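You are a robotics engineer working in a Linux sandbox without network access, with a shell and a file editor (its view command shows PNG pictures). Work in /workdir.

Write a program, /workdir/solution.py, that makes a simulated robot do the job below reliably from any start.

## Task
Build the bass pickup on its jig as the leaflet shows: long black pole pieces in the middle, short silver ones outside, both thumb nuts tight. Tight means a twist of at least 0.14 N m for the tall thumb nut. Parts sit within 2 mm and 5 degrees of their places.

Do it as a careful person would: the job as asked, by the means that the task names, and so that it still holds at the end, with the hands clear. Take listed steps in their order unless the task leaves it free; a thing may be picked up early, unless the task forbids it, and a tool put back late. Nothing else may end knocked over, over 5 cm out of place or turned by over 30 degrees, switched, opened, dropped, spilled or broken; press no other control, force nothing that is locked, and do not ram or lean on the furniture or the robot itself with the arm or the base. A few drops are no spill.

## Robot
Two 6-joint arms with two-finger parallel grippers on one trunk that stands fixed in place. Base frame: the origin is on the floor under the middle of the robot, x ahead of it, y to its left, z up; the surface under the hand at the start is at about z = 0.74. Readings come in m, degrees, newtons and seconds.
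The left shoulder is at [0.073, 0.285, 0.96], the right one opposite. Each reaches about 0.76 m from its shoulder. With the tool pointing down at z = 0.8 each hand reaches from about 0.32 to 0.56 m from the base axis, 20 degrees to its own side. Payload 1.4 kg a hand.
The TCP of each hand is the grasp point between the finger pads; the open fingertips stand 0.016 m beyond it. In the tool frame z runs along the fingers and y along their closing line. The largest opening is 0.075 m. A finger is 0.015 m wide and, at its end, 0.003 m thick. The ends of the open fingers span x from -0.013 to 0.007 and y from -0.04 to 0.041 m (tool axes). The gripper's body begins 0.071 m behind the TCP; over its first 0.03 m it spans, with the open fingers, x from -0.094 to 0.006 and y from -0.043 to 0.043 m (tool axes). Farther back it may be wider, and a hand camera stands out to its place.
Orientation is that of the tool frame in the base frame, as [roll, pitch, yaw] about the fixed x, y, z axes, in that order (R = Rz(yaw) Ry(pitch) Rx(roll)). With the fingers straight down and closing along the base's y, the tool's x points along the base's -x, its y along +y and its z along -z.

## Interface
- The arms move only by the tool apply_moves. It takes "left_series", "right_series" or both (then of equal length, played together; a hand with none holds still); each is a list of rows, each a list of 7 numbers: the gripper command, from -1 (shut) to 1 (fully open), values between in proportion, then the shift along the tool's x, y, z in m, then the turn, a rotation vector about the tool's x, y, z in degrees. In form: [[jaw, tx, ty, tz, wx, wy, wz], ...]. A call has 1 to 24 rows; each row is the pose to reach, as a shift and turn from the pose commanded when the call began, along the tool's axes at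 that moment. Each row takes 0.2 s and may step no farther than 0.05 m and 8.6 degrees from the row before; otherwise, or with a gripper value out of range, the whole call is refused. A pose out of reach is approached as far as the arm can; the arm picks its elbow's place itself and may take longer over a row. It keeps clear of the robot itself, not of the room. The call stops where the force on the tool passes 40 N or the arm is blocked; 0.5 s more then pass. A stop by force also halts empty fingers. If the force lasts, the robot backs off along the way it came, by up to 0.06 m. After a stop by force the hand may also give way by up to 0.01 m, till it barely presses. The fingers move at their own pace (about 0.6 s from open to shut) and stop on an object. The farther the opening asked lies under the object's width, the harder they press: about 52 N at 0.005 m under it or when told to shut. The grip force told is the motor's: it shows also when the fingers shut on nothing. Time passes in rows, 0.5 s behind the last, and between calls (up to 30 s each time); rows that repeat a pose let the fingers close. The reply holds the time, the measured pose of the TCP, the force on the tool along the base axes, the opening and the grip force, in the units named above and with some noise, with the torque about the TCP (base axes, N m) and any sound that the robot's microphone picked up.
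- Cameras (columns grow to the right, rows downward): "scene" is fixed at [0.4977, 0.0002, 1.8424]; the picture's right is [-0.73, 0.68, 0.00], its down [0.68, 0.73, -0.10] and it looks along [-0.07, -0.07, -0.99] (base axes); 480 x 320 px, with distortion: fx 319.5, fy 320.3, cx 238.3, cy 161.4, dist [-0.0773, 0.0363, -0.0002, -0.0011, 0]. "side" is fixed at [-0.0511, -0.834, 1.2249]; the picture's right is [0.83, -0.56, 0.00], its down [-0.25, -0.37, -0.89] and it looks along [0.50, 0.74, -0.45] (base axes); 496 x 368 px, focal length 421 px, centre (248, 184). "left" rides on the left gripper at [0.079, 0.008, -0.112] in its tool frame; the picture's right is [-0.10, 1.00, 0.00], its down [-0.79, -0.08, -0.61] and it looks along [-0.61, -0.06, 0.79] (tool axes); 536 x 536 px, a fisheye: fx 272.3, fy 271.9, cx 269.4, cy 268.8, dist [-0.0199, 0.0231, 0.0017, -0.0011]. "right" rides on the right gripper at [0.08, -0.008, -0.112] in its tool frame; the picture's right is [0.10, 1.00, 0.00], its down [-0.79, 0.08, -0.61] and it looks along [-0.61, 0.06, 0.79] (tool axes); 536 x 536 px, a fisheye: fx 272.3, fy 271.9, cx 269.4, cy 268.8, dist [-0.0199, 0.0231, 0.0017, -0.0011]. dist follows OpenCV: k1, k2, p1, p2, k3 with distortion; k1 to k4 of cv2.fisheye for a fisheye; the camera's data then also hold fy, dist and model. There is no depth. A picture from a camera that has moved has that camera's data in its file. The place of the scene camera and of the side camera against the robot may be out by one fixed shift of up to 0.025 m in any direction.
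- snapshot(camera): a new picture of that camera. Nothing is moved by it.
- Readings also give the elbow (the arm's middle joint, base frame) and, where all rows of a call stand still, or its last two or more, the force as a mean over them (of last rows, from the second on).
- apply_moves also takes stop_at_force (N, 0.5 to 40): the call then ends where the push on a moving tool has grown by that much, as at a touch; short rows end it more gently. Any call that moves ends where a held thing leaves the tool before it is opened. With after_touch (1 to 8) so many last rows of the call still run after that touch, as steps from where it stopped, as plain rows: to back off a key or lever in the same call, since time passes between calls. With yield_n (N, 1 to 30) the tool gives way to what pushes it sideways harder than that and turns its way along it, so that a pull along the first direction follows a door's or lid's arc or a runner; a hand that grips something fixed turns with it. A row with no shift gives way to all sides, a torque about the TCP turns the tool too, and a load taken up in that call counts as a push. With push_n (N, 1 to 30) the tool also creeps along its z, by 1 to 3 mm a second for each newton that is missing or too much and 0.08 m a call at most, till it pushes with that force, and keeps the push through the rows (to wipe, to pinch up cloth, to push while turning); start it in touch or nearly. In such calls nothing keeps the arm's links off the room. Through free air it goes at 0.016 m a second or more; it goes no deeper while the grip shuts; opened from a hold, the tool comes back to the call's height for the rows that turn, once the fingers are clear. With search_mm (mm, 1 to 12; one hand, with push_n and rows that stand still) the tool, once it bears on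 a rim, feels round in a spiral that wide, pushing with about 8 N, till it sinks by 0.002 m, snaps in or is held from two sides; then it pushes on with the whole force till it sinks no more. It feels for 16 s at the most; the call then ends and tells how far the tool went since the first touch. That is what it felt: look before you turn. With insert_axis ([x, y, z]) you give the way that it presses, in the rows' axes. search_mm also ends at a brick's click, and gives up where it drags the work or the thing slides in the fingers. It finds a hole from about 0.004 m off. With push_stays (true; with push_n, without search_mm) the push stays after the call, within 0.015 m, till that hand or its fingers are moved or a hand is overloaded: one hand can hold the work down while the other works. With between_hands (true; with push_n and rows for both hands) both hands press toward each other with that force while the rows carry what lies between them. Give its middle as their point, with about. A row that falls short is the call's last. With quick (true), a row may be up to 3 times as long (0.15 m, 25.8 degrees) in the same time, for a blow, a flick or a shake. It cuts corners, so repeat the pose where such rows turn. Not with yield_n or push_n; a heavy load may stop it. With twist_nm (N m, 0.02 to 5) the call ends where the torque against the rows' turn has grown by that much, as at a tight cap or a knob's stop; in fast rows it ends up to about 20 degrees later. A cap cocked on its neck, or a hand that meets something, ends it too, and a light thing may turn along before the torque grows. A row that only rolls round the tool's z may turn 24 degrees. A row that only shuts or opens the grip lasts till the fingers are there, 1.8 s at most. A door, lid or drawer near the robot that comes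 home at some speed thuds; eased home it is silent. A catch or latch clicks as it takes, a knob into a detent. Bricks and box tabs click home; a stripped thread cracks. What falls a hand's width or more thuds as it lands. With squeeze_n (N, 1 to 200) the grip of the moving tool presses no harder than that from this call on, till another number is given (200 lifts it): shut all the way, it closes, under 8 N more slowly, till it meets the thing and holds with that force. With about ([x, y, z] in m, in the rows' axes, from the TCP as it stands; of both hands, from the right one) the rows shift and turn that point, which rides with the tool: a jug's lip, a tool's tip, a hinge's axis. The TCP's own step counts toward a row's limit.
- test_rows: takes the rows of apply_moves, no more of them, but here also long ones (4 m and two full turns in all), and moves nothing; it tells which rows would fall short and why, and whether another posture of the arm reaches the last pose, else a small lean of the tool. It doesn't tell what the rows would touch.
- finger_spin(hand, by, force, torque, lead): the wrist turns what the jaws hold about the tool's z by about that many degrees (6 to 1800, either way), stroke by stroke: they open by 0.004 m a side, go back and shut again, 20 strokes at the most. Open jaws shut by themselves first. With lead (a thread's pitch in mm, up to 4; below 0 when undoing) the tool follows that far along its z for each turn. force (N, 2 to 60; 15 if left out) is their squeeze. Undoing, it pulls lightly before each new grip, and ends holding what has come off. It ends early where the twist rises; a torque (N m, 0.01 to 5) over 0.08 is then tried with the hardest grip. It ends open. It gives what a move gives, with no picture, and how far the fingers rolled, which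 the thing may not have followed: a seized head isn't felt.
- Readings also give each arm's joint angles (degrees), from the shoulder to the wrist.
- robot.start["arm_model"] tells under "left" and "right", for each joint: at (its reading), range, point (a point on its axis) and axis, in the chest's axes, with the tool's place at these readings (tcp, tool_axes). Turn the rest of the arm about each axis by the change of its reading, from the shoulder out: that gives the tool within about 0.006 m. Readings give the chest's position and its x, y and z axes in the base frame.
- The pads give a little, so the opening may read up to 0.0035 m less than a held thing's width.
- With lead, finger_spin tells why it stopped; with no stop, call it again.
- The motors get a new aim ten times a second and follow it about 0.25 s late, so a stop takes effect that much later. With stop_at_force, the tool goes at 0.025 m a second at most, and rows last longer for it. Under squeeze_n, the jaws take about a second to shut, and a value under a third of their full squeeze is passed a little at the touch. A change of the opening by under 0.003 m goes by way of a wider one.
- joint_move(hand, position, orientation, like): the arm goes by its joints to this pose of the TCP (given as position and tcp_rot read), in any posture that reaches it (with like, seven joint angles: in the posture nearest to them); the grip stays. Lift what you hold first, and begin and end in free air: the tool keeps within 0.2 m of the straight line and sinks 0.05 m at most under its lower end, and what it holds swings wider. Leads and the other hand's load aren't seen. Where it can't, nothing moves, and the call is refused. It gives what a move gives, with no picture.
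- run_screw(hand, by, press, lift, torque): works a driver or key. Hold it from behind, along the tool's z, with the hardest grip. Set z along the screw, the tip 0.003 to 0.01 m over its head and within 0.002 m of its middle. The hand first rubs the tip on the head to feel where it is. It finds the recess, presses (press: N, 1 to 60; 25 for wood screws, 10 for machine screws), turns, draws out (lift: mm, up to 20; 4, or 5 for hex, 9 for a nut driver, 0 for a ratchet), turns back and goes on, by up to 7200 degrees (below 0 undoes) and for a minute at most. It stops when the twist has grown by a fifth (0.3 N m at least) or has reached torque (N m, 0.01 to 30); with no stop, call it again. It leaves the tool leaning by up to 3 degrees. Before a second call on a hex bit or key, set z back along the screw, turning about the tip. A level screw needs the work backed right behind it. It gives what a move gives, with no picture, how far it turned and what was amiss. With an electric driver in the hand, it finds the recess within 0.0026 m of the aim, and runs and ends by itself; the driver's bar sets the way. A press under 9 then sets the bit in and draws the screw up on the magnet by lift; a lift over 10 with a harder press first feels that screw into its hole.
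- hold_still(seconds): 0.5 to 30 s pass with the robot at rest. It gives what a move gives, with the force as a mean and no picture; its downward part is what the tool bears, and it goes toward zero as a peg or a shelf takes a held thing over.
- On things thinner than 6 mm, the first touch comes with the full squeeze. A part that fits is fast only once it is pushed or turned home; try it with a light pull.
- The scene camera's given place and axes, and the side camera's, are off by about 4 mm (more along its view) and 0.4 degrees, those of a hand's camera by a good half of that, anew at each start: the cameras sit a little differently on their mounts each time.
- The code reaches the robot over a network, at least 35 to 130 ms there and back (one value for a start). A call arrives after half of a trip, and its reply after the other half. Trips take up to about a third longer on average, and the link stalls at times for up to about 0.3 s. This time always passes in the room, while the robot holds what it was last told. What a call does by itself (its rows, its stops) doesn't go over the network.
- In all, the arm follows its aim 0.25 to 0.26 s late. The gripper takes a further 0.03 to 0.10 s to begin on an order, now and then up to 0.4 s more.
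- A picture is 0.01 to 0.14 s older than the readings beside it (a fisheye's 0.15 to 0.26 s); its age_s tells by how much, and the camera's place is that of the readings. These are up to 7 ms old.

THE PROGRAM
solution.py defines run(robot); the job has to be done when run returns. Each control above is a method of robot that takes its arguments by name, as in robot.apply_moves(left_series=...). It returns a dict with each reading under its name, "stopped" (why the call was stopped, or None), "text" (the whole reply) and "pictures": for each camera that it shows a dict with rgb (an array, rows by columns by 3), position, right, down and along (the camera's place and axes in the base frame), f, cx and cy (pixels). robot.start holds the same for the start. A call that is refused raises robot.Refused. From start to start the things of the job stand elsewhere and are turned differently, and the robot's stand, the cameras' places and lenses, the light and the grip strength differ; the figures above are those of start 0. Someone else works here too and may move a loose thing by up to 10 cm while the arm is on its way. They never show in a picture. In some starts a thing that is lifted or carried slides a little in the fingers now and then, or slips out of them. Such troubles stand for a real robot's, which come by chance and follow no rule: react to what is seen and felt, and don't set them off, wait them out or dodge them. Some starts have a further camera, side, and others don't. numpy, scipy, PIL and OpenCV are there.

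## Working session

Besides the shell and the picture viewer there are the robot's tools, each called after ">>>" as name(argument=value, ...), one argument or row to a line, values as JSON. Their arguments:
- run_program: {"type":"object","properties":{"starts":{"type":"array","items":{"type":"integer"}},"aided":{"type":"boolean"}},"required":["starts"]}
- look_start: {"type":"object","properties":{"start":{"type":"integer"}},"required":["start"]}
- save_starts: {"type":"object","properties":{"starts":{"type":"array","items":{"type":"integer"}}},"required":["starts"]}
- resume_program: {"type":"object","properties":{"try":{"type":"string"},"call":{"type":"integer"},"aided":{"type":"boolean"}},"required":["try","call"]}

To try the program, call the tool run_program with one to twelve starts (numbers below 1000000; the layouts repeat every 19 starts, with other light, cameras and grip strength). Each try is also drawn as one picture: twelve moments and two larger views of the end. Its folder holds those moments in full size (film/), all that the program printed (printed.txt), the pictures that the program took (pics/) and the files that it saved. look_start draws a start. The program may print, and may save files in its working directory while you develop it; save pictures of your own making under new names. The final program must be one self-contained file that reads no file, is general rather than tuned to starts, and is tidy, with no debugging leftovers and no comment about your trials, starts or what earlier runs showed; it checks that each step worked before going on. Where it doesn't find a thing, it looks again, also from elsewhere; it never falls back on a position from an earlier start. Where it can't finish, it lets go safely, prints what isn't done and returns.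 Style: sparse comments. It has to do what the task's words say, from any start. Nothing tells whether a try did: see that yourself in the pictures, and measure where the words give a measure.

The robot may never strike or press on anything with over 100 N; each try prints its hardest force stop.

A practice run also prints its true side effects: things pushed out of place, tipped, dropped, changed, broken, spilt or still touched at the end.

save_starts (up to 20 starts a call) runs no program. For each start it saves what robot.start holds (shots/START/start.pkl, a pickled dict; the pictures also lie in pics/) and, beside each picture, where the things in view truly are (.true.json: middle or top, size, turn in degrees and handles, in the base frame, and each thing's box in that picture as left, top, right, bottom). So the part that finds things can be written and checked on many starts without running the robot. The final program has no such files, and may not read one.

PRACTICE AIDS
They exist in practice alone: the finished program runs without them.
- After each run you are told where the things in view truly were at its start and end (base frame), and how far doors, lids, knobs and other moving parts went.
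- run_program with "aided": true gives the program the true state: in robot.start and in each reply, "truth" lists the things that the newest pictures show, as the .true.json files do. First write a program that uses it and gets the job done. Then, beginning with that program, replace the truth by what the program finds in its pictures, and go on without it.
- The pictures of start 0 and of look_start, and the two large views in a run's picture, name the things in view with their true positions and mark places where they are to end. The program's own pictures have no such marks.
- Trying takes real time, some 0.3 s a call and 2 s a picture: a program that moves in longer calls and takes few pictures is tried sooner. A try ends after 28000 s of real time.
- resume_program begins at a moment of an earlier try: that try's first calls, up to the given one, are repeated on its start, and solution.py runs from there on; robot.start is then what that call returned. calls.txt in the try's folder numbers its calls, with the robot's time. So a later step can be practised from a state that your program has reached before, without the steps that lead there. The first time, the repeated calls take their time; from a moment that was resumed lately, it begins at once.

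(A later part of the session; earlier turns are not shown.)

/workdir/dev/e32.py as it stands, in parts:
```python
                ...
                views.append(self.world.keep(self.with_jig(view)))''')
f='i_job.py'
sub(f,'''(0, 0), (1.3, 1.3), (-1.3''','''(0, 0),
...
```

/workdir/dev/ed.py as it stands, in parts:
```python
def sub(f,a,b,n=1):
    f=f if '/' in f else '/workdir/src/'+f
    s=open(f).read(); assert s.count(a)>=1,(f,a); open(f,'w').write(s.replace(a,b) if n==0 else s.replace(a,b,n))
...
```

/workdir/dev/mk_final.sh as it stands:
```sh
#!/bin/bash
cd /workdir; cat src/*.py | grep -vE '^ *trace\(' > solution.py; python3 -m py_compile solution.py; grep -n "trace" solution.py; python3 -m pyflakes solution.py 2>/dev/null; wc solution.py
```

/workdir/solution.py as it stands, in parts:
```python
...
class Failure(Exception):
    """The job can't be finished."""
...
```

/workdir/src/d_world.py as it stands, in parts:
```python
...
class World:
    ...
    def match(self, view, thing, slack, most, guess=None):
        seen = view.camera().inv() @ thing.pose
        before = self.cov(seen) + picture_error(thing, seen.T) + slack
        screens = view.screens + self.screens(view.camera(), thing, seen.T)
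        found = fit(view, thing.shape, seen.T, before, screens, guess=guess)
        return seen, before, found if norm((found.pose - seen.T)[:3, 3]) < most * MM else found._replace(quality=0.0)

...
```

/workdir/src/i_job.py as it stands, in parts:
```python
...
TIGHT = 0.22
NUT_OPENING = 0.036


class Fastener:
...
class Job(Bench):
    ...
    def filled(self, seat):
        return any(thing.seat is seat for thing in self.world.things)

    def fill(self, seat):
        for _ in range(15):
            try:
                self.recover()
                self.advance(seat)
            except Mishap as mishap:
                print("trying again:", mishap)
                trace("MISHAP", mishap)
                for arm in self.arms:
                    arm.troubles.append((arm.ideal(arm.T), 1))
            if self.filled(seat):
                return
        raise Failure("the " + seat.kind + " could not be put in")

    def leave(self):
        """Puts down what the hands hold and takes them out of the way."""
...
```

```bash
cd /workdir/dev; python3 - <<'E'
import glob,re,collections
N=collections.Counter();S=collections.Counter()
for f in sorted(glob.glob('/workdir/runs/02[1347]_start*/dbg.txt')):
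    L=open(f).read().split('\n');held=None;n=0
    for i,l in enumerate(L):
        m=re.match(r' *\d+ way ([a-z ]+)\(.*?<(\w+) (\S+) (\S+) ',l)
        if m: kind=m[1];hold=m[2]+' '+m[3]+' '+m[4]
        if ' grasp ' in l: g=l.split('grasp')[1]
        m=re.match(r' *(\d+) width ([\d.]+)',l)
        if m and float(m[2])>1: held=int(m[1]);N[kind]+=1;n+=1;wd=m[2]
        if held and 'MISHAP' in l and 'left the' in l:
            S[kind]+=1;print(f.split('/')[3],'pick',n,kind,hold,wd,g,'+%d'%(int(l.split()[0])-held),re.sub(r'.*MISHAP ','',l)[:22]);held=None
print({k:(S[k],N[k]) for k in N})
E
```

```text
021_start6 pick 8 long pole left w10@0 p5 7.9  [-0.84  1.24  0.28  0.52  0.02  0.23] +3 stopped in row 17 (lef
021_start8 pick 4 bar left w21@0 p45 19.7  [ 0.11  0.71 -0.46  0.08  0.51 -0.09] +309 the bar has left the f
023_start10 pick 14 short pole right w10@0 p20 8.1  [ 0.28 -0.31 -0.08 -0.27 -0.31 -0.19] +4 stopped in row 8 (righ
023_start11 pick 1 plate left w34@39 p20 33.7  [ 0.08  0.97  0.62 -0.42 -0.07  0.21] +2 stopped in row 7 (left
023_start11 pick 13 long pole right w10@0 p30 8.0  [-1.44  0.66 -0.42 -0.19 -0.47 -0.2 ] +303 the long pole has left
023_start16 pick 6 coil left w21@0 p15 20.0  [-0.41  1.25  0.49  0.31 -0.13 -0.1 ] +4 stopped in row 7 (left
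023_start5 pick 7 long pole right w10@0 p0 7.9  [-0.97  0.28 -0.11  0.11  0.32 -0.  ] +4 stopped in row 8 (righ
023_start7 pick 15 shell right w59@0 p35 58.6  [ 1.08  0.02 -0.36 -0.07 -0.63  0.45] +4 stopped in row 10 (rig
023_start9 pick 12 short pole left w10@0 p20 8.4  [-0.59 -0.8   0.39 -0.13 -0.16 -0.09] +2 the short pole has lef
024_start105 pick 18 nut left w20@0 p20 18.4  [-0.73  0.48 -0.33 -0.5   0.39  0.24] +108 stopped in row 4 (left
024_start97 pick 1 plate left w34@39 p25 33.8  [ 1.3   0.04  0.69 -0.11 -0.39 -0.02] +4 stopped in row 11 (lef
027_start123 pick 18 nut right w20@0 p20 18.5  [ 0.75 -0.32  0.1  -0.14 -0.35  0.24] +2 the nut has left the f
027_start124 pick 16 nut right w20@0 p25 18.3  [-0.18 -2.6  -0.06 -0.14  0.12 -0.55] +2 the nut has left the f
027_start124 pick 19 nut right w20@0 p45 18.3  [-0.84 -0.98  0.62  0.57  0.07 -0.39] +4 stopped in row 7 (righ
027_start127 pick 5 bar left w21@0 p-10 19.9  [ 0.07  0.   -0.87  0.13  0.37  0.09] +2 stopped in row 5 (left
027_start129 pick 17 short pole left w10@0 p-40 8.5  [ 0.58 -1.75 -0.01 -0.2  -0.18  0.24] +4 stopped in row 19 (lef
027_start130 pick 7 coil left w21@0 p30 19.7  [ 0.14 -0.46 -0.36 -0.2   0.07  0.13] +2 stopped in row 5 (left
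027_start130 pick 19 nut right w20@0 p30 18.7  [-0.26  1.14  0.5   0.02  0.2   0.21] +2 stopped in row 5 (righ
{'plate': (2, 50), 'spacer': (0, 88), 'bar': (2, 51), 'coil': (2, 94), 'long pole': (3, 166), 'short pole': (3, 160), 'shell': (1, 49), 'nut': (5, 90)}
```

```bash
cd /workdir/dev; ./mk_final.sh; python3 lint.py ../solution.py; (timeout 500 python3 fake.py 3 | tail -2) & (timeout 500 python3 fake.py 11 | tail -2); wait; sed -n 1,30p ../solution.py; awk 'length>120' ../solution.py | wc -l; rm -rf ../src_029; cp -r ../src ../src_029; cp ../solution.py ../final_029.py
```

```text
  2420  14720 116152 solution.py
arg edges eye
the pickup is built and both nuts are tight
11 time 1447 calls 785 pics 295
the pickup is built and both nuts are tight
3 time 1423 calls 763 pics 284
"""Builds the two-coil bass pickup on its jig."""
import collections
import contextlib
import itertools

import cv2
import numpy as np
from scipy import fft, ndimage
from scipy.spatial import ConvexHull
from scipy.spatial.transform import Rotation

cv2.setNumThreads(1)
MM = 0.001
DEG = np.pi / 180
TABLE = 0.74
UP = np.array([0.0, 0.0, 1.0])
UNITS = np.array([MM] * 3 + [DEG] * 3)
SIDE = {"left": -1, "right": 1}


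# ---------------------------------------------------------------- frames

def turn(vector):
    return cv2.Rodrigues(np.asarray(vector, float))[0]


def turn_of(R):
    return Rotation.from_matrix(R[:3, :3]).as_rotvec()


0
```

```bash
cd /workdir/dev; python3 - <<'E'
from ed import *
sub('i_job.py','''            if self.filled(seat):
                return
        raise Failure("the " + seat.kind + " could not be put in")''','''            if self.filled(seat):
                return
            if max(arm.reply["time_s"] for arm in self.arms) > PATIENCE:
                break
        raise Failure("the " + seat.kind + " could not be put in")''')
sub('i_job.py','''NUT_OPENING = 0.036
''','''NUT_OPENING = 0.036
PATIENCE = 3600
''')
E
./mk_final.sh; timeout 500 python3 fake.py 7 | tail -2; rm -rf ../src_029; cp -r ../src ../src_029; cp ../solution.py ../final_029.py
```

```text
  2423  14732 116263 solution.py
the pickup is built and both nuts are tight
7 time 1257 calls 651 pics 259
```

>>> run_program(
  starts=[200,201,202,203,204,205,206,207,208,209,210,211],
  aided=false,
)

```text
start 200: the program ran to its end; ended at 1559 s after 901 calls; force stops 0; side effects: none; picture: runs/029_start200/film.png
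truly, at the start (base frame, m): pickup base plate middle [0.368, -0.003, 0.762], turned 148.0 degrees; ferrite bar middle [0.371, 0.289, 0.743], turned -123.0 degrees; maple spacer middle [0.515, 0.285, 0.757], turned 6.0 degrees; pickup coil middle [0.341, -0.009, 0.747], turned -147.0 degrees; maple spacer middle [0.522, 0.22, 0.757], turned 6.0 degrees; pickup coil middle [0.639, 0.048, 0.746], turned 24.0 degrees; short pole piece middle [0.412, -0.144, 0.757], turned -98.0 degrees; long pole piece middle [0.408, -0.173, 0.759], turned -98.0 degrees; long pole piece middle [0.4, -0.233, 0.759], turned -98.0 degrees; short pole piece middle [0.404, -0.203, 0.757], turned -98.0 degrees; short pole piece middle [0.442, -0.178, 0.757], turned -98.0 degrees; long pole piece middle [0.446, -0.148, 0.759], turned -98.0 degrees; long pole piece middle [0.438, -0.208, 0.759], turned -98.0 degrees; short pole piece middle [0.434, -0.237, 0.757], turned -98.0 degrees; pickup shell middle [0.57, -0.156, 0.751], turned -107.0 degrees; tall thumb nut middle [0.431, -0.325, 0.754], turned -138.0 degrees
truly, at the end (base frame, m): pickup base plate middle [0.5, 0.021, 0.769], turned 90.0 degrees; ferrite bar middle [0.5, 0.02, 0.765], turned 90.0 degrees; maple spacer middle [0.5, 0.06, 0.765], turned 90.0 degrees; pickup coil middle [0.484, 0.02, 0.774], turned -90.0 degrees; maple spacer middle [0.5, -0.019, 0.765], turned 90.0 degrees; pickup coil middle [0.516, 0.021, 0.774], turned -90.0 degrees; short pole piece middle [0.484, -0.008, 0.774], turned -104.0 degrees; long pole piece middle [0.484, 0.03, 0.776], turned 31.0 degrees; long pole piece middle [0.516, 0.011, 0.776], turned 12.0 degrees; short pole piece middle [0.516, -0.008, 0.774], turned 0.0 degrees; short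 pole piece middle [0.516, 0.049, 0.774], turned -134.0 degrees; long pole piece middle [0.516, 0.03, 0.776], turned 31.0 degrees; long pole piece middle [0.484, 0.011, 0.776], turned 10.0 degrees; short pole piece middle [0.485, 0.049, 0.774], turned 48.0 degrees; pickup shell middle [0.5, 0.02, 0.773], turned -90.0 degrees; tall thumb nut middle [0.5, 0.08, 0.78], turned -1.0 degrees
trying again: the coil has moved
the pickup is built and both nuts are tight

start 201: the program ran to its end; ended at 1700 s after 1027 calls; force stops 0; side effects: none; picture: runs/029_start201/film.png
truly, at the start (base frame, m): pickup base plate middle [0.533, 0.456, 0.749], turned 113.0 degrees; ferrite bar middle [0.65, -0.083, 0.743], turned -89.0 degrees; maple spacer middle [0.594, 0.245, 0.757], turned 3.0 degrees; pickup coil middle [0.398, 0.168, 0.746], turned 78.0 degrees; maple spacer middle [0.597, 0.18, 0.757], turned 3.0 degrees; pickup coil middle [0.572, 0.065, 0.746], turned -113.0 degrees; short pole piece middle [0.364, -0.11, 0.757], turned -95.0 degrees; long pole piece middle [0.361, -0.139, 0.759], turned -95.0 degrees; long pole piece middle [0.356, -0.199, 0.759], turned -95.0 degrees; short pole piece middle [0.358, -0.169, 0.757], turned -95.0 degrees; short pole piece middle [0.395, -0.142, 0.757], turned -95.0 degrees; long pole piece middle [0.419, 0.005, 0.754], turned -9.0 degrees; long pole piece middle [0.392, -0.172, 0.759], turned -95.0 degrees; short pole piece middle [0.39, -0.202, 0.757], turned -95.0 degrees; pickup shell middle [0.602, -0.234, 0.751], turned -75.0 degrees; tall thumb nut middle [0.42, -0.339, 0.754], turned 50.0 degrees
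truly, at the end (base frame, m): pickup base plate middle [0.5, 0.019, 0.769], turned 90.0 degrees; ferrite bar middle [0.5, 0.018, 0.765], turned -90.0 degrees; maple spacer middle [0.5, 0.058, 0.765], turned -90.0 degrees; pickup coil middle [0.516, 0.02, 0.774], turned 90.0 degrees; maple spacer middle [0.5, -0.021, 0.765], turned -90.0 degrees; pickup coil middle [0.484, 0.02, 0.774], turned 90.0 degrees; short pole piece middle [0.516, 0.048, 0.774], turned -101.0 degrees; long pole piece middle [0.516, 0.029, 0.776], turned -101.0 degrees; long pole piece middle [0.484, 0.01, 0.776], turned -168.0 degrees; short pole piece middle [0.484, -0.009, 0.774], turned 169.0 degrees; short pole piece middle [0.516, -0.008, 0.774], turned -131.0 degrees; long pole piece middle [0.516, 0.01, 0.776], turned 57.0 degrees; long pole piece middle [0.484, 0.029, 0.776], turned -78.0 degrees; short pole piece middle [0.484, 0.048, 0.774], turned -146.0 degrees; pickup shell middle [0.5, 0.021, 0.773], turned 90.0 degrees; tall thumb nut middle [0.5, -0.04, 0.78], turned 17.0 degrees
the pickup is built and both nuts are tight

start 202: the program ran to its end; ended at 1454 s after 891 calls; force stops 0; side effects: none; picture: runs/029_start202/film.png
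truly, at the start (base frame, m): pickup base plate middle [0.575, 0.326, 0.749], turned 100.0 degrees; ferrite bar middle [0.333, 0.341, 0.743], turned -16.0 degrees; maple spacer middle [0.423, 0.196, 0.757], turned 2.0 degrees; pickup coil middle [0.314, 0.028, 0.746], turned -101.0 degrees; maple spacer middle [0.425, 0.131, 0.757], turned 2.0 degrees; pickup coil middle [0.293, 0.205, 0.746], turned -128.0 degrees; short pole piece middle [0.502, -0.205, 0.757], turned -60.0 degrees; long pole piece middle [0.517, -0.231, 0.759], turned -60.0 degrees; long pole piece middle [0.547, -0.283, 0.759], turned -60.0 degrees; short pole piece middle [0.532, -0.257, 0.757], turned -60.0 degrees; long pole piece middle [0.531, -0.188, 0.759], turned -60.0 degrees; long pole piece middle [0.561, -0.24, 0.759], turned -60.0 degrees; pickup shell middle [0.337, -0.191, 0.751], turned -128.0 degrees; tall thumb nut middle [0.443, -0.355, 0.754], turned -5.0 degrees; tall thumb nut middle [0.324, -0.336, 0.754], turned -111.0 degrees; pickup parts board middle [0.487, 0.165, 0.747], turned -88.0 degrees
truly, at the end (base frame, m): pickup base plate middle [0.451, -0.031, 0.769], turned 90.0 degrees; ferrite bar middle [0.451, -0.032, 0.765], turned -90.0 degrees; maple spacer middle [0.45, 0.009, 0.765], turned 90.0 degrees; pickup coil middle [0.466, -0.031, 0.774], turned -90.0 degrees; maple spacer middle [0.451, -0.07, 0.765], turned 90.0 degrees; pickup coil middle [0.435, -0.031, 0.774], turned -90.0 degrees; short pole piece middle [0.467, -0.002, 0.774], turned -14.0 degrees; long pole piece middle [0.435, -0.04, 0.776], turned -14.0 degrees; long pole piece middle [0.435, -0.021, 0.776], turned -1.0 degrees; short pole piece middle [0.435, -0.002, 0.774], turned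 -11.0 degrees; pickup shell middle [0.45, -0.03, 0.773], turned -90.0 degrees; tall thumb nut middle [0.45, 0.03, 0.78], turned -9.0 degrees; tall thumb nut middle [0.45, -0.09, 0.78], turned -26.0 degrees
the pickup is built and both nuts are tight

start 203: the program ran to its end; ended at 1639 s after 1038 calls; force stops 0; side effects: none; picture: runs/029_start203/film.png
truly, at the start (base frame, m): pickup base plate middle [0.408, 0.235, 0.749], turned -95.0 degrees; ferrite bar middle [0.616, -0.017, 0.743], turned -9.0 degrees; maple spacer middle [0.515, 0.309, 0.757], turned 0.0 degrees; pickup coil middle [0.653, 0.389, 0.746], turned 156.0 degrees; maple spacer middle [0.515, 0.244, 0.757], turned 0.0 degrees; pickup coil middle [0.382, 0.476, 0.746], turned -47.0 degrees; short pole piece middle [0.414, -0.134, 0.757], turned -62.0 degrees; long pole piece middle [0.428, -0.16, 0.759], turned -62.0 degrees; long pole piece middle [0.457, -0.213, 0.759], turned -62.0 degrees; short pole piece middle [0.443, -0.187, 0.757], turned -62.0 degrees; short pole piece middle [0.458, -0.144, 0.757], turned -62.0 degrees; long pole piece middle [0.444, -0.118, 0.759], turned -62.0 degrees; long pole piece middle [0.473, -0.17, 0.759], turned -62.0 degrees; short pole piece middle [0.487, -0.197, 0.757], turned -62.0 degrees; pickup shell middle [0.461, -0.321, 0.751], turned 158.0 degrees; tall thumb nut middle [0.364, -0.227, 0.754], turned -53.0 degrees
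truly, at the end (base frame, m): pickup base plate middle [0.501, 0.07, 0.769], turned -90.0 degrees; ferrite bar middle [0.501, 0.07, 0.765], turned -90.0 degrees; maple spacer middle [0.501, 0.03, 0.765], turned -91.0 degrees; pickup coil middle [0.485, 0.07, 0.774], turned 90.0 degrees; maple spacer middle [0.501, 0.109, 0.765], turned 90.0 degrees; pickup coil middle [0.517, 0.069, 0.774], turned -90.0 degrees; short pole piece middle [0.517, 0.041, 0.774], turned -76.0 degrees; long pole piece middle [0.517, 0.079, 0.776], turned -60.0 degrees; long pole piece middle [0.517, 0.06, 0.776], turned 59.0 degrees; short pole piece middle [0.485, 0.041, 0.774], turned 13.0 degrees; short pole piece middle [0.517, 0.098, 0.774], turned -47.0 degrees; long pole piece middle [0.485, 0.06, 0.776], turned -14.0 degrees; long pole piece middle [0.485, 0.079, 0.776], turned -89.0 degrees; short pole piece middle [0.485, 0.098, 0.774], turned 79.0 degrees; pickup shell middle [0.5, 0.07, 0.773], turned -90.0 degrees; tall thumb nut middle [0.5, 0.01, 0.78], turned -143.0 degrees
trying again: the long pole has swung in the fingers
trying again: the short pole has swung in the fingers
trying again: stopped in row 8 (right hand): the held thing left the tool
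the pickup is built and both nuts are tight

start 204: the program ran to its end; ended at 1772 s after 1102 calls; force stops 0; side effects: none; picture: runs/029_start204/film.png
truly, at the start (base frame, m): pickup base plate middle [0.404, 0.117, 0.749], turned -136.0 degrees; ferrite bar middle [0.641, 0.414, 0.743], turned 66.0 degrees; maple spacer middle [0.448, 0.37, 0.757], turned -19.0 degrees; pickup coil middle [0.365, 0.5, 0.746], turned 59.0 degrees; maple spacer middle [0.427, 0.308, 0.757], turned -19.0 degrees; pickup coil middle [0.492, 0.602, 0.746], turned -156.0 degrees; short pole piece middle [0.379, -0.003, 0.757], turned -82.0 degrees; long pole piece middle [0.383, -0.032, 0.759], turned -82.0 degrees; long pole piece middle [0.391, -0.092, 0.759], turned -82.0 degrees; short pole piece middle [0.387, -0.062, 0.757], turned -82.0 degrees; short pole piece middle [0.416, -0.028, 0.757], turned -82.0 degrees; long pole piece middle [0.412, 0.002, 0.759], turned -82.0 degrees; long pole piece middle [0.42, -0.058, 0.759], turned -82.0 degrees; short pole piece middle [0.424, -0.087, 0.757], turned -82.0 degrees; pickup shell middle [0.541, -0.295, 0.751], turned -66.0 degrees; tall thumb nut middle [0.329, -0.275, 0.754], turned 25.0 degrees
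truly, at the end (base frame, m): pickup base plate middle [0.499, 0.12, 0.769], turned 90.0 degrees; ferrite bar middle [0.5, 0.118, 0.765], turned -90.0 degrees; maple spacer middle [0.499, 0.08, 0.765], turned -90.0 degrees; pickup coil middle [0.515, 0.119, 0.774], turned 90.0 degrees; maple spacer middle [0.5, 0.159, 0.765], turned -90.0 degrees; pickup coil middle [0.484, 0.12, 0.774], turned 90.0 degrees; short pole piece middle [0.515, 0.091, 0.774], turned -166.0 degrees; long pole piece middle [0.483, 0.11, 0.776], turned -58.0 degrees; long pole piece middle [0.483, 0.129, 0.776], turned -122.0 degrees; short pole piece middle [0.483, 0.091, 0.774], turned -138.0 degrees; short pole piece middle [0.515, 0.148, 0.774], turned -136.0 degrees; long pole piece middle [0.515, 0.11, 0.776], turned -178.0 degrees; long pole piece middle [0.515, 0.129, 0.776], turned -119.0 degrees; short pole piece middle [0.483, 0.148, 0.774], turned 1.0 degrees; pickup shell middle [0.5, 0.119, 0.773], turned -90.0 degrees; tall thumb nut middle [0.5, 0.18, 0.78], turned 6.0 degrees
trying again: the long pole does not go into its seat
trying again: the nut is not where it was
the pickup is built and both nuts are tight

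start 205: the program ran to its end; ended at 1457 s after 700 calls; force stops 0; side effects: none; picture: runs/029_start205/film.png
truly, at the start (base frame, m): pickup base plate middle [0.569, 0.419, 0.749], turned -125.0 degrees; ferrite bar middle [0.311, 0.045, 0.743], turned 129.0 degrees; maple spacer middle [0.492, 0.238, 0.757], turned 20.0 degrees; pickup coil middle [0.382, 0.21, 0.746], turned 33.0 degrees; maple spacer middle [0.514, 0.177, 0.757], turned 20.0 degrees; pickup coil middle [0.424, 0.391, 0.746], turned 124.0 degrees; short pole piece middle [0.33, -0.041, 0.757], turned -112.0 degrees; long pole piece middle [0.318, -0.069, 0.759], turned -112.0 degrees; long pole piece middle [0.295, -0.124, 0.759], turned -112.0 degrees; short pole piece middle [0.307, -0.097, 0.757], turned -112.0 degrees; short pole piece middle [0.35, -0.082, 0.757], turned -112.0 degrees; long pole piece middle [0.361, -0.054, 0.759], turned -112.0 degrees; long pole piece middle [0.338, -0.11, 0.759], turned -112.0 degrees; short pole piece middle [0.306, -0.165, 0.745], turned -20.0 degrees; pickup shell middle [0.585, -0.098, 0.751], turned -146.0 degrees; tall thumb nut middle [0.474, -0.314, 0.754], turned 66.0 degrees
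truly, at the end (base frame, m): pickup base plate middle [0.45, 0.021, 0.769], turned 90.0 degrees; ferrite bar middle [0.45, 0.021, 0.765], turned 90.0 degrees; maple spacer middle [0.451, 0.06, 0.765], turned 89.0 degrees; pickup coil middle [0.466, 0.02, 0.774], turned -91.0 degrees; maple spacer middle [0.45, -0.019, 0.765], turned 90.0 degrees; pickup coil middle [0.434, 0.021, 0.774], turned 89.0 degrees; short pole piece middle [0.36, 0.029, 0.752], turned -59.0 degrees; long pole piece middle [0.434, 0.011, 0.776], turned -90.0 degrees; long pole piece middle [0.466, 0.03, 0.776], turned -76.0 degrees; short pole piece middle [0.302, -0.095, 0.757], turned -112.0 degrees; short pole piece middle [0.345, -0.08, 0.757], turned -111.0 degrees; long pole piece middle [0.466, 0.011, 0.776], turned -60.0 degrees; long pole piece middle [0.434, 0.03, 0.776], turned -133.0 degrees; short pole piece middle [0.306, -0.165, 0.745], turned -20.0 degrees; pickup shell middle [0.585, -0.098, 0.751], turned -146.0 degrees; tall thumb nut middle [0.474, -0.314, 0.754], turned 66.0 degrees
trying again: the long pole is not in its seat
trying again: the fingers missed the long pole
trying again: no long pole can be taken
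trying again: the long pole has moved
trying again: the fingers missed the long pole
trying again: there is no long pole where one seemed to be
trying again: there is no long pole where one seemed to be
trying again: there is no long pole where one seemed to be
trying again: there is no long pole where one seemed to be
trying again: there is no long pole where one seemed to be
trying again: there is no long pole where one seemed to be
trying again: there is no long pole where one seemed to be
trying again: there is no long pole where one seemed to be
trying again: there is no long pole where one seemed to be
giving up: the long pole could not be put in
not done: long pole, short pole, short pole, short pole, short pole, shell, nut, nut

start 206: the program ran to its end; ended at 1369 s after 850 calls; force stops 0; side effects: none; picture: runs/029_start206/film.png
truly, at the start (base frame, m): pickup base plate middle [0.636, 0.289, 0.763], turned -85.0 degrees; ferrite bar middle [0.336, -0.03, 0.743], turned -165.0 degrees; maple spacer middle [0.504, 0.265, 0.757], turned 3.0 degrees; pickup coil middle [0.298, 0.153, 0.746], turned -39.0 degrees; maple spacer middle [0.507, 0.2, 0.757], turned 3.0 degrees; pickup coil middle [0.615, 0.369, 0.746], turned -19.0 degrees; short pole piece middle [0.439, -0.139, 0.757], turned -75.0 degrees; long pole piece middle [0.446, -0.168, 0.759], turned -75.0 degrees; long pole piece middle [0.461, -0.226, 0.759], turned -75.0 degrees; short pole piece middle [0.454, -0.197, 0.757], turned -75.0 degrees; short pole piece middle [0.479, -0.159, 0.757], turned -75.0 degrees; long pole piece middle [0.472, -0.13, 0.759], turned -75.0 degrees; long pole piece middle [0.487, -0.188, 0.759], turned -75.0 degrees; short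 pole piece middle [0.494, -0.217, 0.757], turned -75.0 degrees; pickup shell middle [0.591, 0.025, 0.751], turned 145.0 degrees; tall thumb nut middle [0.389, -0.38, 0.754], turned 35.0 degrees
truly, at the end (base frame, m): pickup base plate middle [0.45, 0.02, 0.769], turned 90.0 degrees; ferrite bar middle [0.449, 0.02, 0.765], turned 90.0 degrees; maple spacer middle [0.45, 0.059, 0.765], turned 90.0 degrees; pickup coil middle [0.466, 0.02, 0.774], turned -90.0 degrees; maple spacer middle [0.45, -0.02, 0.765], turned 90.0 degrees; pickup coil middle [0.434, 0.02, 0.774], turned -90.0 degrees; short pole piece middle [0.466, -0.009, 0.774], turned -135.0 degrees; long pole piece middle [0.466, 0.029, 0.776], turned -122.0 degrees; long pole piece middle [0.434, 0.01, 0.776], turned -135.0 degrees; short pole piece middle [0.434, -0.009, 0.774], turned 59.0 degrees; short pole piece middle [0.434, 0.048, 0.774], turned 31.0 degrees; long pole piece middle [0.466, 0.01, 0.776], turned -33.0 degrees; long pole piece middle [0.434, 0.029, 0.776], turned -104.0 degrees; short pole piece middle [0.466, 0.048, 0.774], turned -104.0 degrees; pickup shell middle [0.45, 0.02, 0.773], turned 90.0 degrees; tall thumb nut middle [0.45, -0.04, 0.78], turned 92.0 degrees
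trying again: the coil is not where it was
the pickup is built and both nuts are tight

start 207: the program ran to its end; ended at 1376 s after 843 calls; force stops 0; side effects: none; picture: runs/029_start207/film.png
truly, at the start (base frame, m): pickup base plate middle [0.599, 0.046, 0.753], turned -93.0 degrees; ferrite bar middle [0.559, -0.11, 0.743], turned 56.0 degrees; maple spacer middle [0.437, 0.158, 0.757], turned 0.0 degrees; pickup coil middle [0.267, 0.072, 0.746], turned -172.0 degrees; maple spacer middle [0.437, 0.093, 0.757], turned 0.0 degrees; pickup coil middle [0.412, 0.238, 0.746], turned -8.0 degrees; short pole piece middle [0.344, -0.177, 0.757], turned -63.0 degrees; long pole piece middle [0.357, -0.204, 0.759], turned -63.0 degrees; long pole piece middle [0.385, -0.257, 0.759], turned -63.0 degrees; short pole piece middle [0.371, -0.231, 0.757], turned -63.0 degrees; short pole piece middle [0.388, -0.188, 0.757], turned -63.0 degrees; long pole piece middle [0.374, -0.162, 0.759], turned -63.0 degrees; long pole piece middle [0.401, -0.215, 0.759], turned -63.0 degrees; short pole piece middle [0.415, -0.242, 0.757], turned -63.0 degrees; pickup shell middle [0.565, -0.391, 0.751], turned -69.0 degrees; tall thumb nut middle [0.269, -0.404, 0.754], turned -151.0 degrees
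truly, at the end (base frame, m): pickup base plate middle [0.45, -0.08, 0.769], turned 90.0 degrees; ferrite bar middle [0.45, -0.079, 0.765], turned 90.0 degrees; maple spacer middle [0.45, -0.04, 0.765], turned 90.0 degrees; pickup coil middle [0.466, -0.08, 0.774], turned 90.0 degrees; maple spacer middle [0.45, -0.12, 0.765], turned -90.0 degrees; pickup coil middle [0.434, -0.08, 0.774], turned -90.0 degrees; short pole piece middle [0.466, -0.109, 0.774], turned 4.0 degrees; long pole piece middle [0.434, -0.09, 0.776], turned -134.0 degrees; long pole piece middle [0.466, -0.071, 0.776], turned -134.0 degrees; short pole piece middle [0.434, -0.109, 0.774], turned 59.0 degrees; long pole piece middle [0.434, -0.071, 0.776], turned -43.0 degrees; long pole piece middle [0.466, -0.09, 0.776], turned -76.0 degrees; short pole piece middle [0.434, -0.052, 0.774], turned -57.0 degrees; pickup shell middle [0.45, -0.08, 0.773], turned 90.0 degrees; tall thumb nut middle [0.45, -0.14, 0.78], turned -143.0 degrees; tall thumb nut middle [0.45, -0.02, 0.78], turned -71.0 degrees
the pickup is built and both nuts are tight

start 208: the program ran to its end; ended at 1427 s after 890 calls; force stops 0; side effects: none; picture: runs/029_start208/film.png
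truly, at the start (base frame, m): pickup base plate middle [0.546, 0.345, 0.749], turned 88.0 degrees; ferrite bar middle [0.32, -0.051, 0.743], turned -34.0 degrees; maple spacer middle [0.372, 0.179, 0.757], turned 5.0 degrees; pickup coil middle [0.337, 0.299, 0.746], turned 178.0 degrees; maple spacer middle [0.377, 0.114, 0.757], turned 5.0 degrees; pickup coil middle [0.251, 0.13, 0.746], turned 3.0 degrees; short pole piece middle [0.341, -0.254, 0.757], turned -92.0 degrees; long pole piece middle [0.34, -0.284, 0.759], turned -92.0 degrees; long pole piece middle [0.338, -0.344, 0.759], turned -92.0 degrees; short pole piece middle [0.339, -0.314, 0.757], turned -92.0 degrees; short pole piece middle [0.374, -0.286, 0.757], turned -92.0 degrees; long pole piece middle [0.375, -0.256, 0.759], turned -92.0 degrees; long pole piece middle [0.373, -0.316, 0.759], turned -92.0 degrees; short pole piece middle [0.372, -0.346, 0.757], turned -92.0 degrees; pickup shell middle [0.564, -0.228, 0.751], turned -51.0 degrees; tall thumb nut middle [0.623, -0.504, 0.754], turned 137.0 degrees
truly, at the end (base frame, m): pickup base plate middle [0.45, -0.08, 0.769], turned -90.0 degrees; ferrite bar middle [0.451, -0.082, 0.765], turned -90.0 degrees; maple spacer middle [0.451, -0.12, 0.765], turned -90.0 degrees; pickup coil middle [0.467, -0.081, 0.774], turned 90.0 degrees; maple spacer middle [0.451, -0.041, 0.765], turned -90.0 degrees; pickup coil middle [0.435, -0.081, 0.774], turned -90.0 degrees; short pole piece middle [0.467, -0.109, 0.774], turned -137.0 degrees; long pole piece middle [0.467, -0.09, 0.776], turned -34.0 degrees; long pole piece middle [0.435, -0.09, 0.776], turned 169.0 degrees; short pole piece middle [0.466, -0.052, 0.774], turned 57.0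 degrees; short pole piece middle [0.435, -0.109, 0.774], turned -146.0 degrees; long pole piece middle [0.435, -0.071, 0.776], turned 124.0 degrees; long pole piece middle [0.467, -0.071, 0.776], turned -124.0 degrees; short pole piece middle [0.434, -0.052, 0.774], turned -123.0 degrees; pickup shell middle [0.451, -0.08, 0.773], turned 90.0 degrees; tall thumb nut middle [0.45, -0.02, 0.78], turned -164.0 degrees
the pickup is built and both nuts are tight

start 209: the program ran to its end; ended at 1595 s after 965 calls; force stops 0; side effects: none; picture: runs/029_start209/film.png
truly, at the start (base frame, m): pickup base plate middle [0.33, -0.014, 0.757], turned 71.0 degrees; ferrite bar middle [0.607, -0.028, 0.743], turned -126.0 degrees; maple spacer middle [0.462, 0.18, 0.757], turned 3.0 degrees; pickup coil middle [0.328, 0.077, 0.746], turned -64.0 degrees; maple spacer middle [0.466, 0.116, 0.757], turned 3.0 degrees; pickup coil middle [0.464, 0.296, 0.746], turned -90.0 degrees; short pole piece middle [0.405, -0.171, 0.752], turned -15.0 degrees; long pole piece middle [0.44, -0.298, 0.759], turned -69.0 degrees; long pole piece middle [0.461, -0.354, 0.759], turned -69.0 degrees; short pole piece middle [0.45, -0.326, 0.757], turned -69.0 degrees; short pole piece middle [0.472, -0.286, 0.757], turned -69.0 degrees; long pole piece middle [0.461, -0.258, 0.759], turned -69.0 degrees; long pole piece middle [0.482, -0.314, 0.759], turned -69.0 degrees; short pole piece middle [0.493, -0.342, 0.757], turned -69.0 degrees; pickup shell middle [0.69, -0.354, 0.751], turned 54.0 degrees; tall thumb nut middle [0.423, -0.515, 0.754], turned -147.0 degrees
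truly, at the end (base frame, m): pickup base plate middle [0.5, -0.081, 0.769], turned 90.0 degrees; ferrite bar middle [0.5, -0.079, 0.765], turned -90.0 degrees; pickup coil middle [0.484, -0.08, 0.774], turned -90.0 degrees; maple spacer middle [0.5, -0.12, 0.765], turned -89.0 degrees; pickup coil middle [0.516, -0.08, 0.774], turned 90.0 degrees; short pole piece middle [0.516, -0.109, 0.774], turned 102.0 degrees; long pole piece middle [0.516, -0.071, 0.776], turned -135.0 degrees; long pole piece middle [0.484, -0.09, 0.776], turned -122.0 degrees; short pole piece middle [0.484, -0.052, 0.774], turned 91.0 degrees; short pole piece middle [0.484, -0.109, 0.774], turned 77.0 degrees; long pole piece middle [0.516, -0.09, 0.776], turned 4.0 degrees; long pole piece middle [0.484, -0.071, 0.776], turned 57.0 degrees; short pole piece middle [0.516, -0.052, 0.774], turned 59.0 degrees; pickup shell middle [0.5, -0.08, 0.773], turned 90.0 degrees; tall thumb nut middle [0.5, -0.14, 0.78], turned 164.0 degrees; tall thumb nut middle [0.5, -0.02, 0.78], turned 168.0 degrees
trying again: stopped in row 5 (right hand): the held thing left the tool
the pickup is built and both nuts are tight

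start 210: the program ran to its end; ended at 1422 s after 883 calls; force stops 0; side effects: none; picture: runs/029_start210/film.png
truly, at the start (base frame, m): pickup base plate middle [0.419, 0.369, 0.749], turned -103.0 degrees; ferrite bar middle [0.653, 0.276, 0.743], turned 135.0 degrees; maple spacer middle [0.404, 0.201, 0.757], turned 0.0 degrees; pickup coil middle [0.53, 0.326, 0.746], turned -48.0 degrees; maple spacer middle [0.404, 0.136, 0.757], turned 0.0 degrees; pickup coil middle [0.573, 0.041, 0.746], turned 85.0 degrees; short pole piece middle [0.434, -0.185, 0.757], turned -92.0 degrees; long pole piece middle [0.433, -0.215, 0.759], turned -92.0 degrees; long pole piece middle [0.431, -0.275, 0.759], turned -92.0 degrees; short pole piece middle [0.432, -0.245, 0.757], turned -92.0 degrees; short pole piece middle [0.467, -0.216, 0.757], turned -92.0 degrees; long pole piece middle [0.468, -0.186, 0.759], turned -92.0 degrees; long pole piece middle [0.466, -0.246, 0.759], turned -92.0 degrees; short pole piece middle [0.465, -0.276, 0.757], turned -92.0 degrees; pickup shell middle [0.251, -0.178, 0.751], turned -138.0 degrees; tall thumb nut middle [0.533, -0.316, 0.754], turned -18.0 degrees
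truly, at the end (base frame, m): pickup base plate middle [0.45, -0.03, 0.769], turned 90.0 degrees; ferrite bar middle [0.45, -0.031, 0.765], turned 90.0 degrees; maple spacer middle [0.45, 0.01, 0.765], turned 90.0 degrees; pickup coil middle [0.466, -0.03, 0.774], turned -90.0 degrees; maple spacer middle [0.45, -0.07, 0.765], turned 90.0 degrees; pickup coil middle [0.434, -0.03, 0.774], turned 90.0 degrees; short pole piece middle [0.466, -0.058, 0.774], turned -168.0 degrees; long pole piece middle [0.434, -0.039, 0.776], turned -172.0 degrees; long pole piece middle [0.466, -0.02, 0.776], turned -135.0 degrees; short pole piece middle [0.434, -0.058, 0.774], turned -147.0 degrees; short pole piece middle [0.466, -0.001, 0.774], turned -134.0 degrees; long pole piece middle [0.466, -0.039, 0.776], turned -170.0 degrees; long pole piece middle [0.434, -0.02, 0.776], turned 56.0 degrees; short pole piece middle [0.434, -0.001, 0.774], turned 58.0 degrees; pickup shell middle [0.45, -0.029, 0.773], turned 90.0 degrees; tall thumb nut middle [0.45, 0.03, 0.78], turned 5.0 degrees
the pickup is built and both nuts are tight

start 211: the program ran to its end; ended at 1652 s after 976 calls; force stops 0; side effects: none; picture: runs/029_start211/film.png
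truly, at the start (base frame, m): pickup base plate middle [0.36, 0.251, 0.759], turned -98.0 degrees; ferrite bar middle [0.387, 0.016, 0.743], turned 153.0 degrees; maple spacer middle [0.494, 0.19, 0.757], turned -9.0 degrees; pickup coil middle [0.34, 0.265, 0.746], turned -105.0 degrees; maple spacer middle [0.483, 0.126, 0.757], turned -9.0 degrees; pickup coil middle [0.484, 0.31, 0.746], turned 23.0 degrees; short pole piece middle [0.353, -0.193, 0.757], turned -70.0 degrees; long pole piece middle [0.363, -0.221, 0.759], turned -70.0 degrees; long pole piece middle [0.384, -0.277, 0.759], turned -70.0 degrees; short pole piece middle [0.374, -0.249, 0.757], turned -70.0 degrees; short pole piece middle [0.395, -0.209, 0.757], turned -70.0 degrees; long pole piece middle [0.385, -0.181, 0.759], turned -70.0 degrees; long pole piece middle [0.406, -0.237, 0.759], turned -70.0 degrees; short pole piece middle [0.416, -0.265, 0.757], turned -70.0 degrees; pickup shell middle [0.611, -0.241, 0.751], turned -45.0 degrees; tall thumb nut middle [0.46, -0.397, 0.754], turned -59.0 degrees
truly, at the end (base frame, m): pickup base plate middle [0.499, -0.03, 0.769], turned -90.0 degrees; ferrite bar middle [0.499, -0.028, 0.765], turned -90.0 degrees; maple spacer middle [0.499, 0.01, 0.765], turned 90.0 degrees; pickup coil middle [0.484, -0.03, 0.774], turned 90.0 degrees; maple spacer middle [0.499, -0.07, 0.765], turned 90.0 degrees; pickup coil middle [0.515, -0.03, 0.774], turned -90.0 degrees; short pole piece middle [0.516, -0.001, 0.774], turned -120.0 degrees; long pole piece middle [0.484, -0.02, 0.776], turned -45.0 degrees; long pole piece middle [0.515, -0.02, 0.776], turned -103.0 degrees; short pole piece middle [0.484, -0.001, 0.774], turned 75.0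 degrees; short pole piece middle [0.484, -0.059, 0.774], turned 58.0 degrees; long pole piece middle [0.515, -0.039, 0.776], turned -125.0 degrees; long pole piece middle [0.483, -0.039, 0.776], turned -144.0 degrees; short pole piece middle [0.515, -0.058, 0.774], turned -134.0 degrees; pickup shell middle [0.5, -0.029, 0.773], turned 90.0 degrees; tall thumb nut middle [0.5, 0.03, 0.78], turned -1.0 degrees
trying again: the nut is not where it was
trying again: stopped in row 8 (left hand): the held thing left the tool
the pickup is built and both nuts are tight
```

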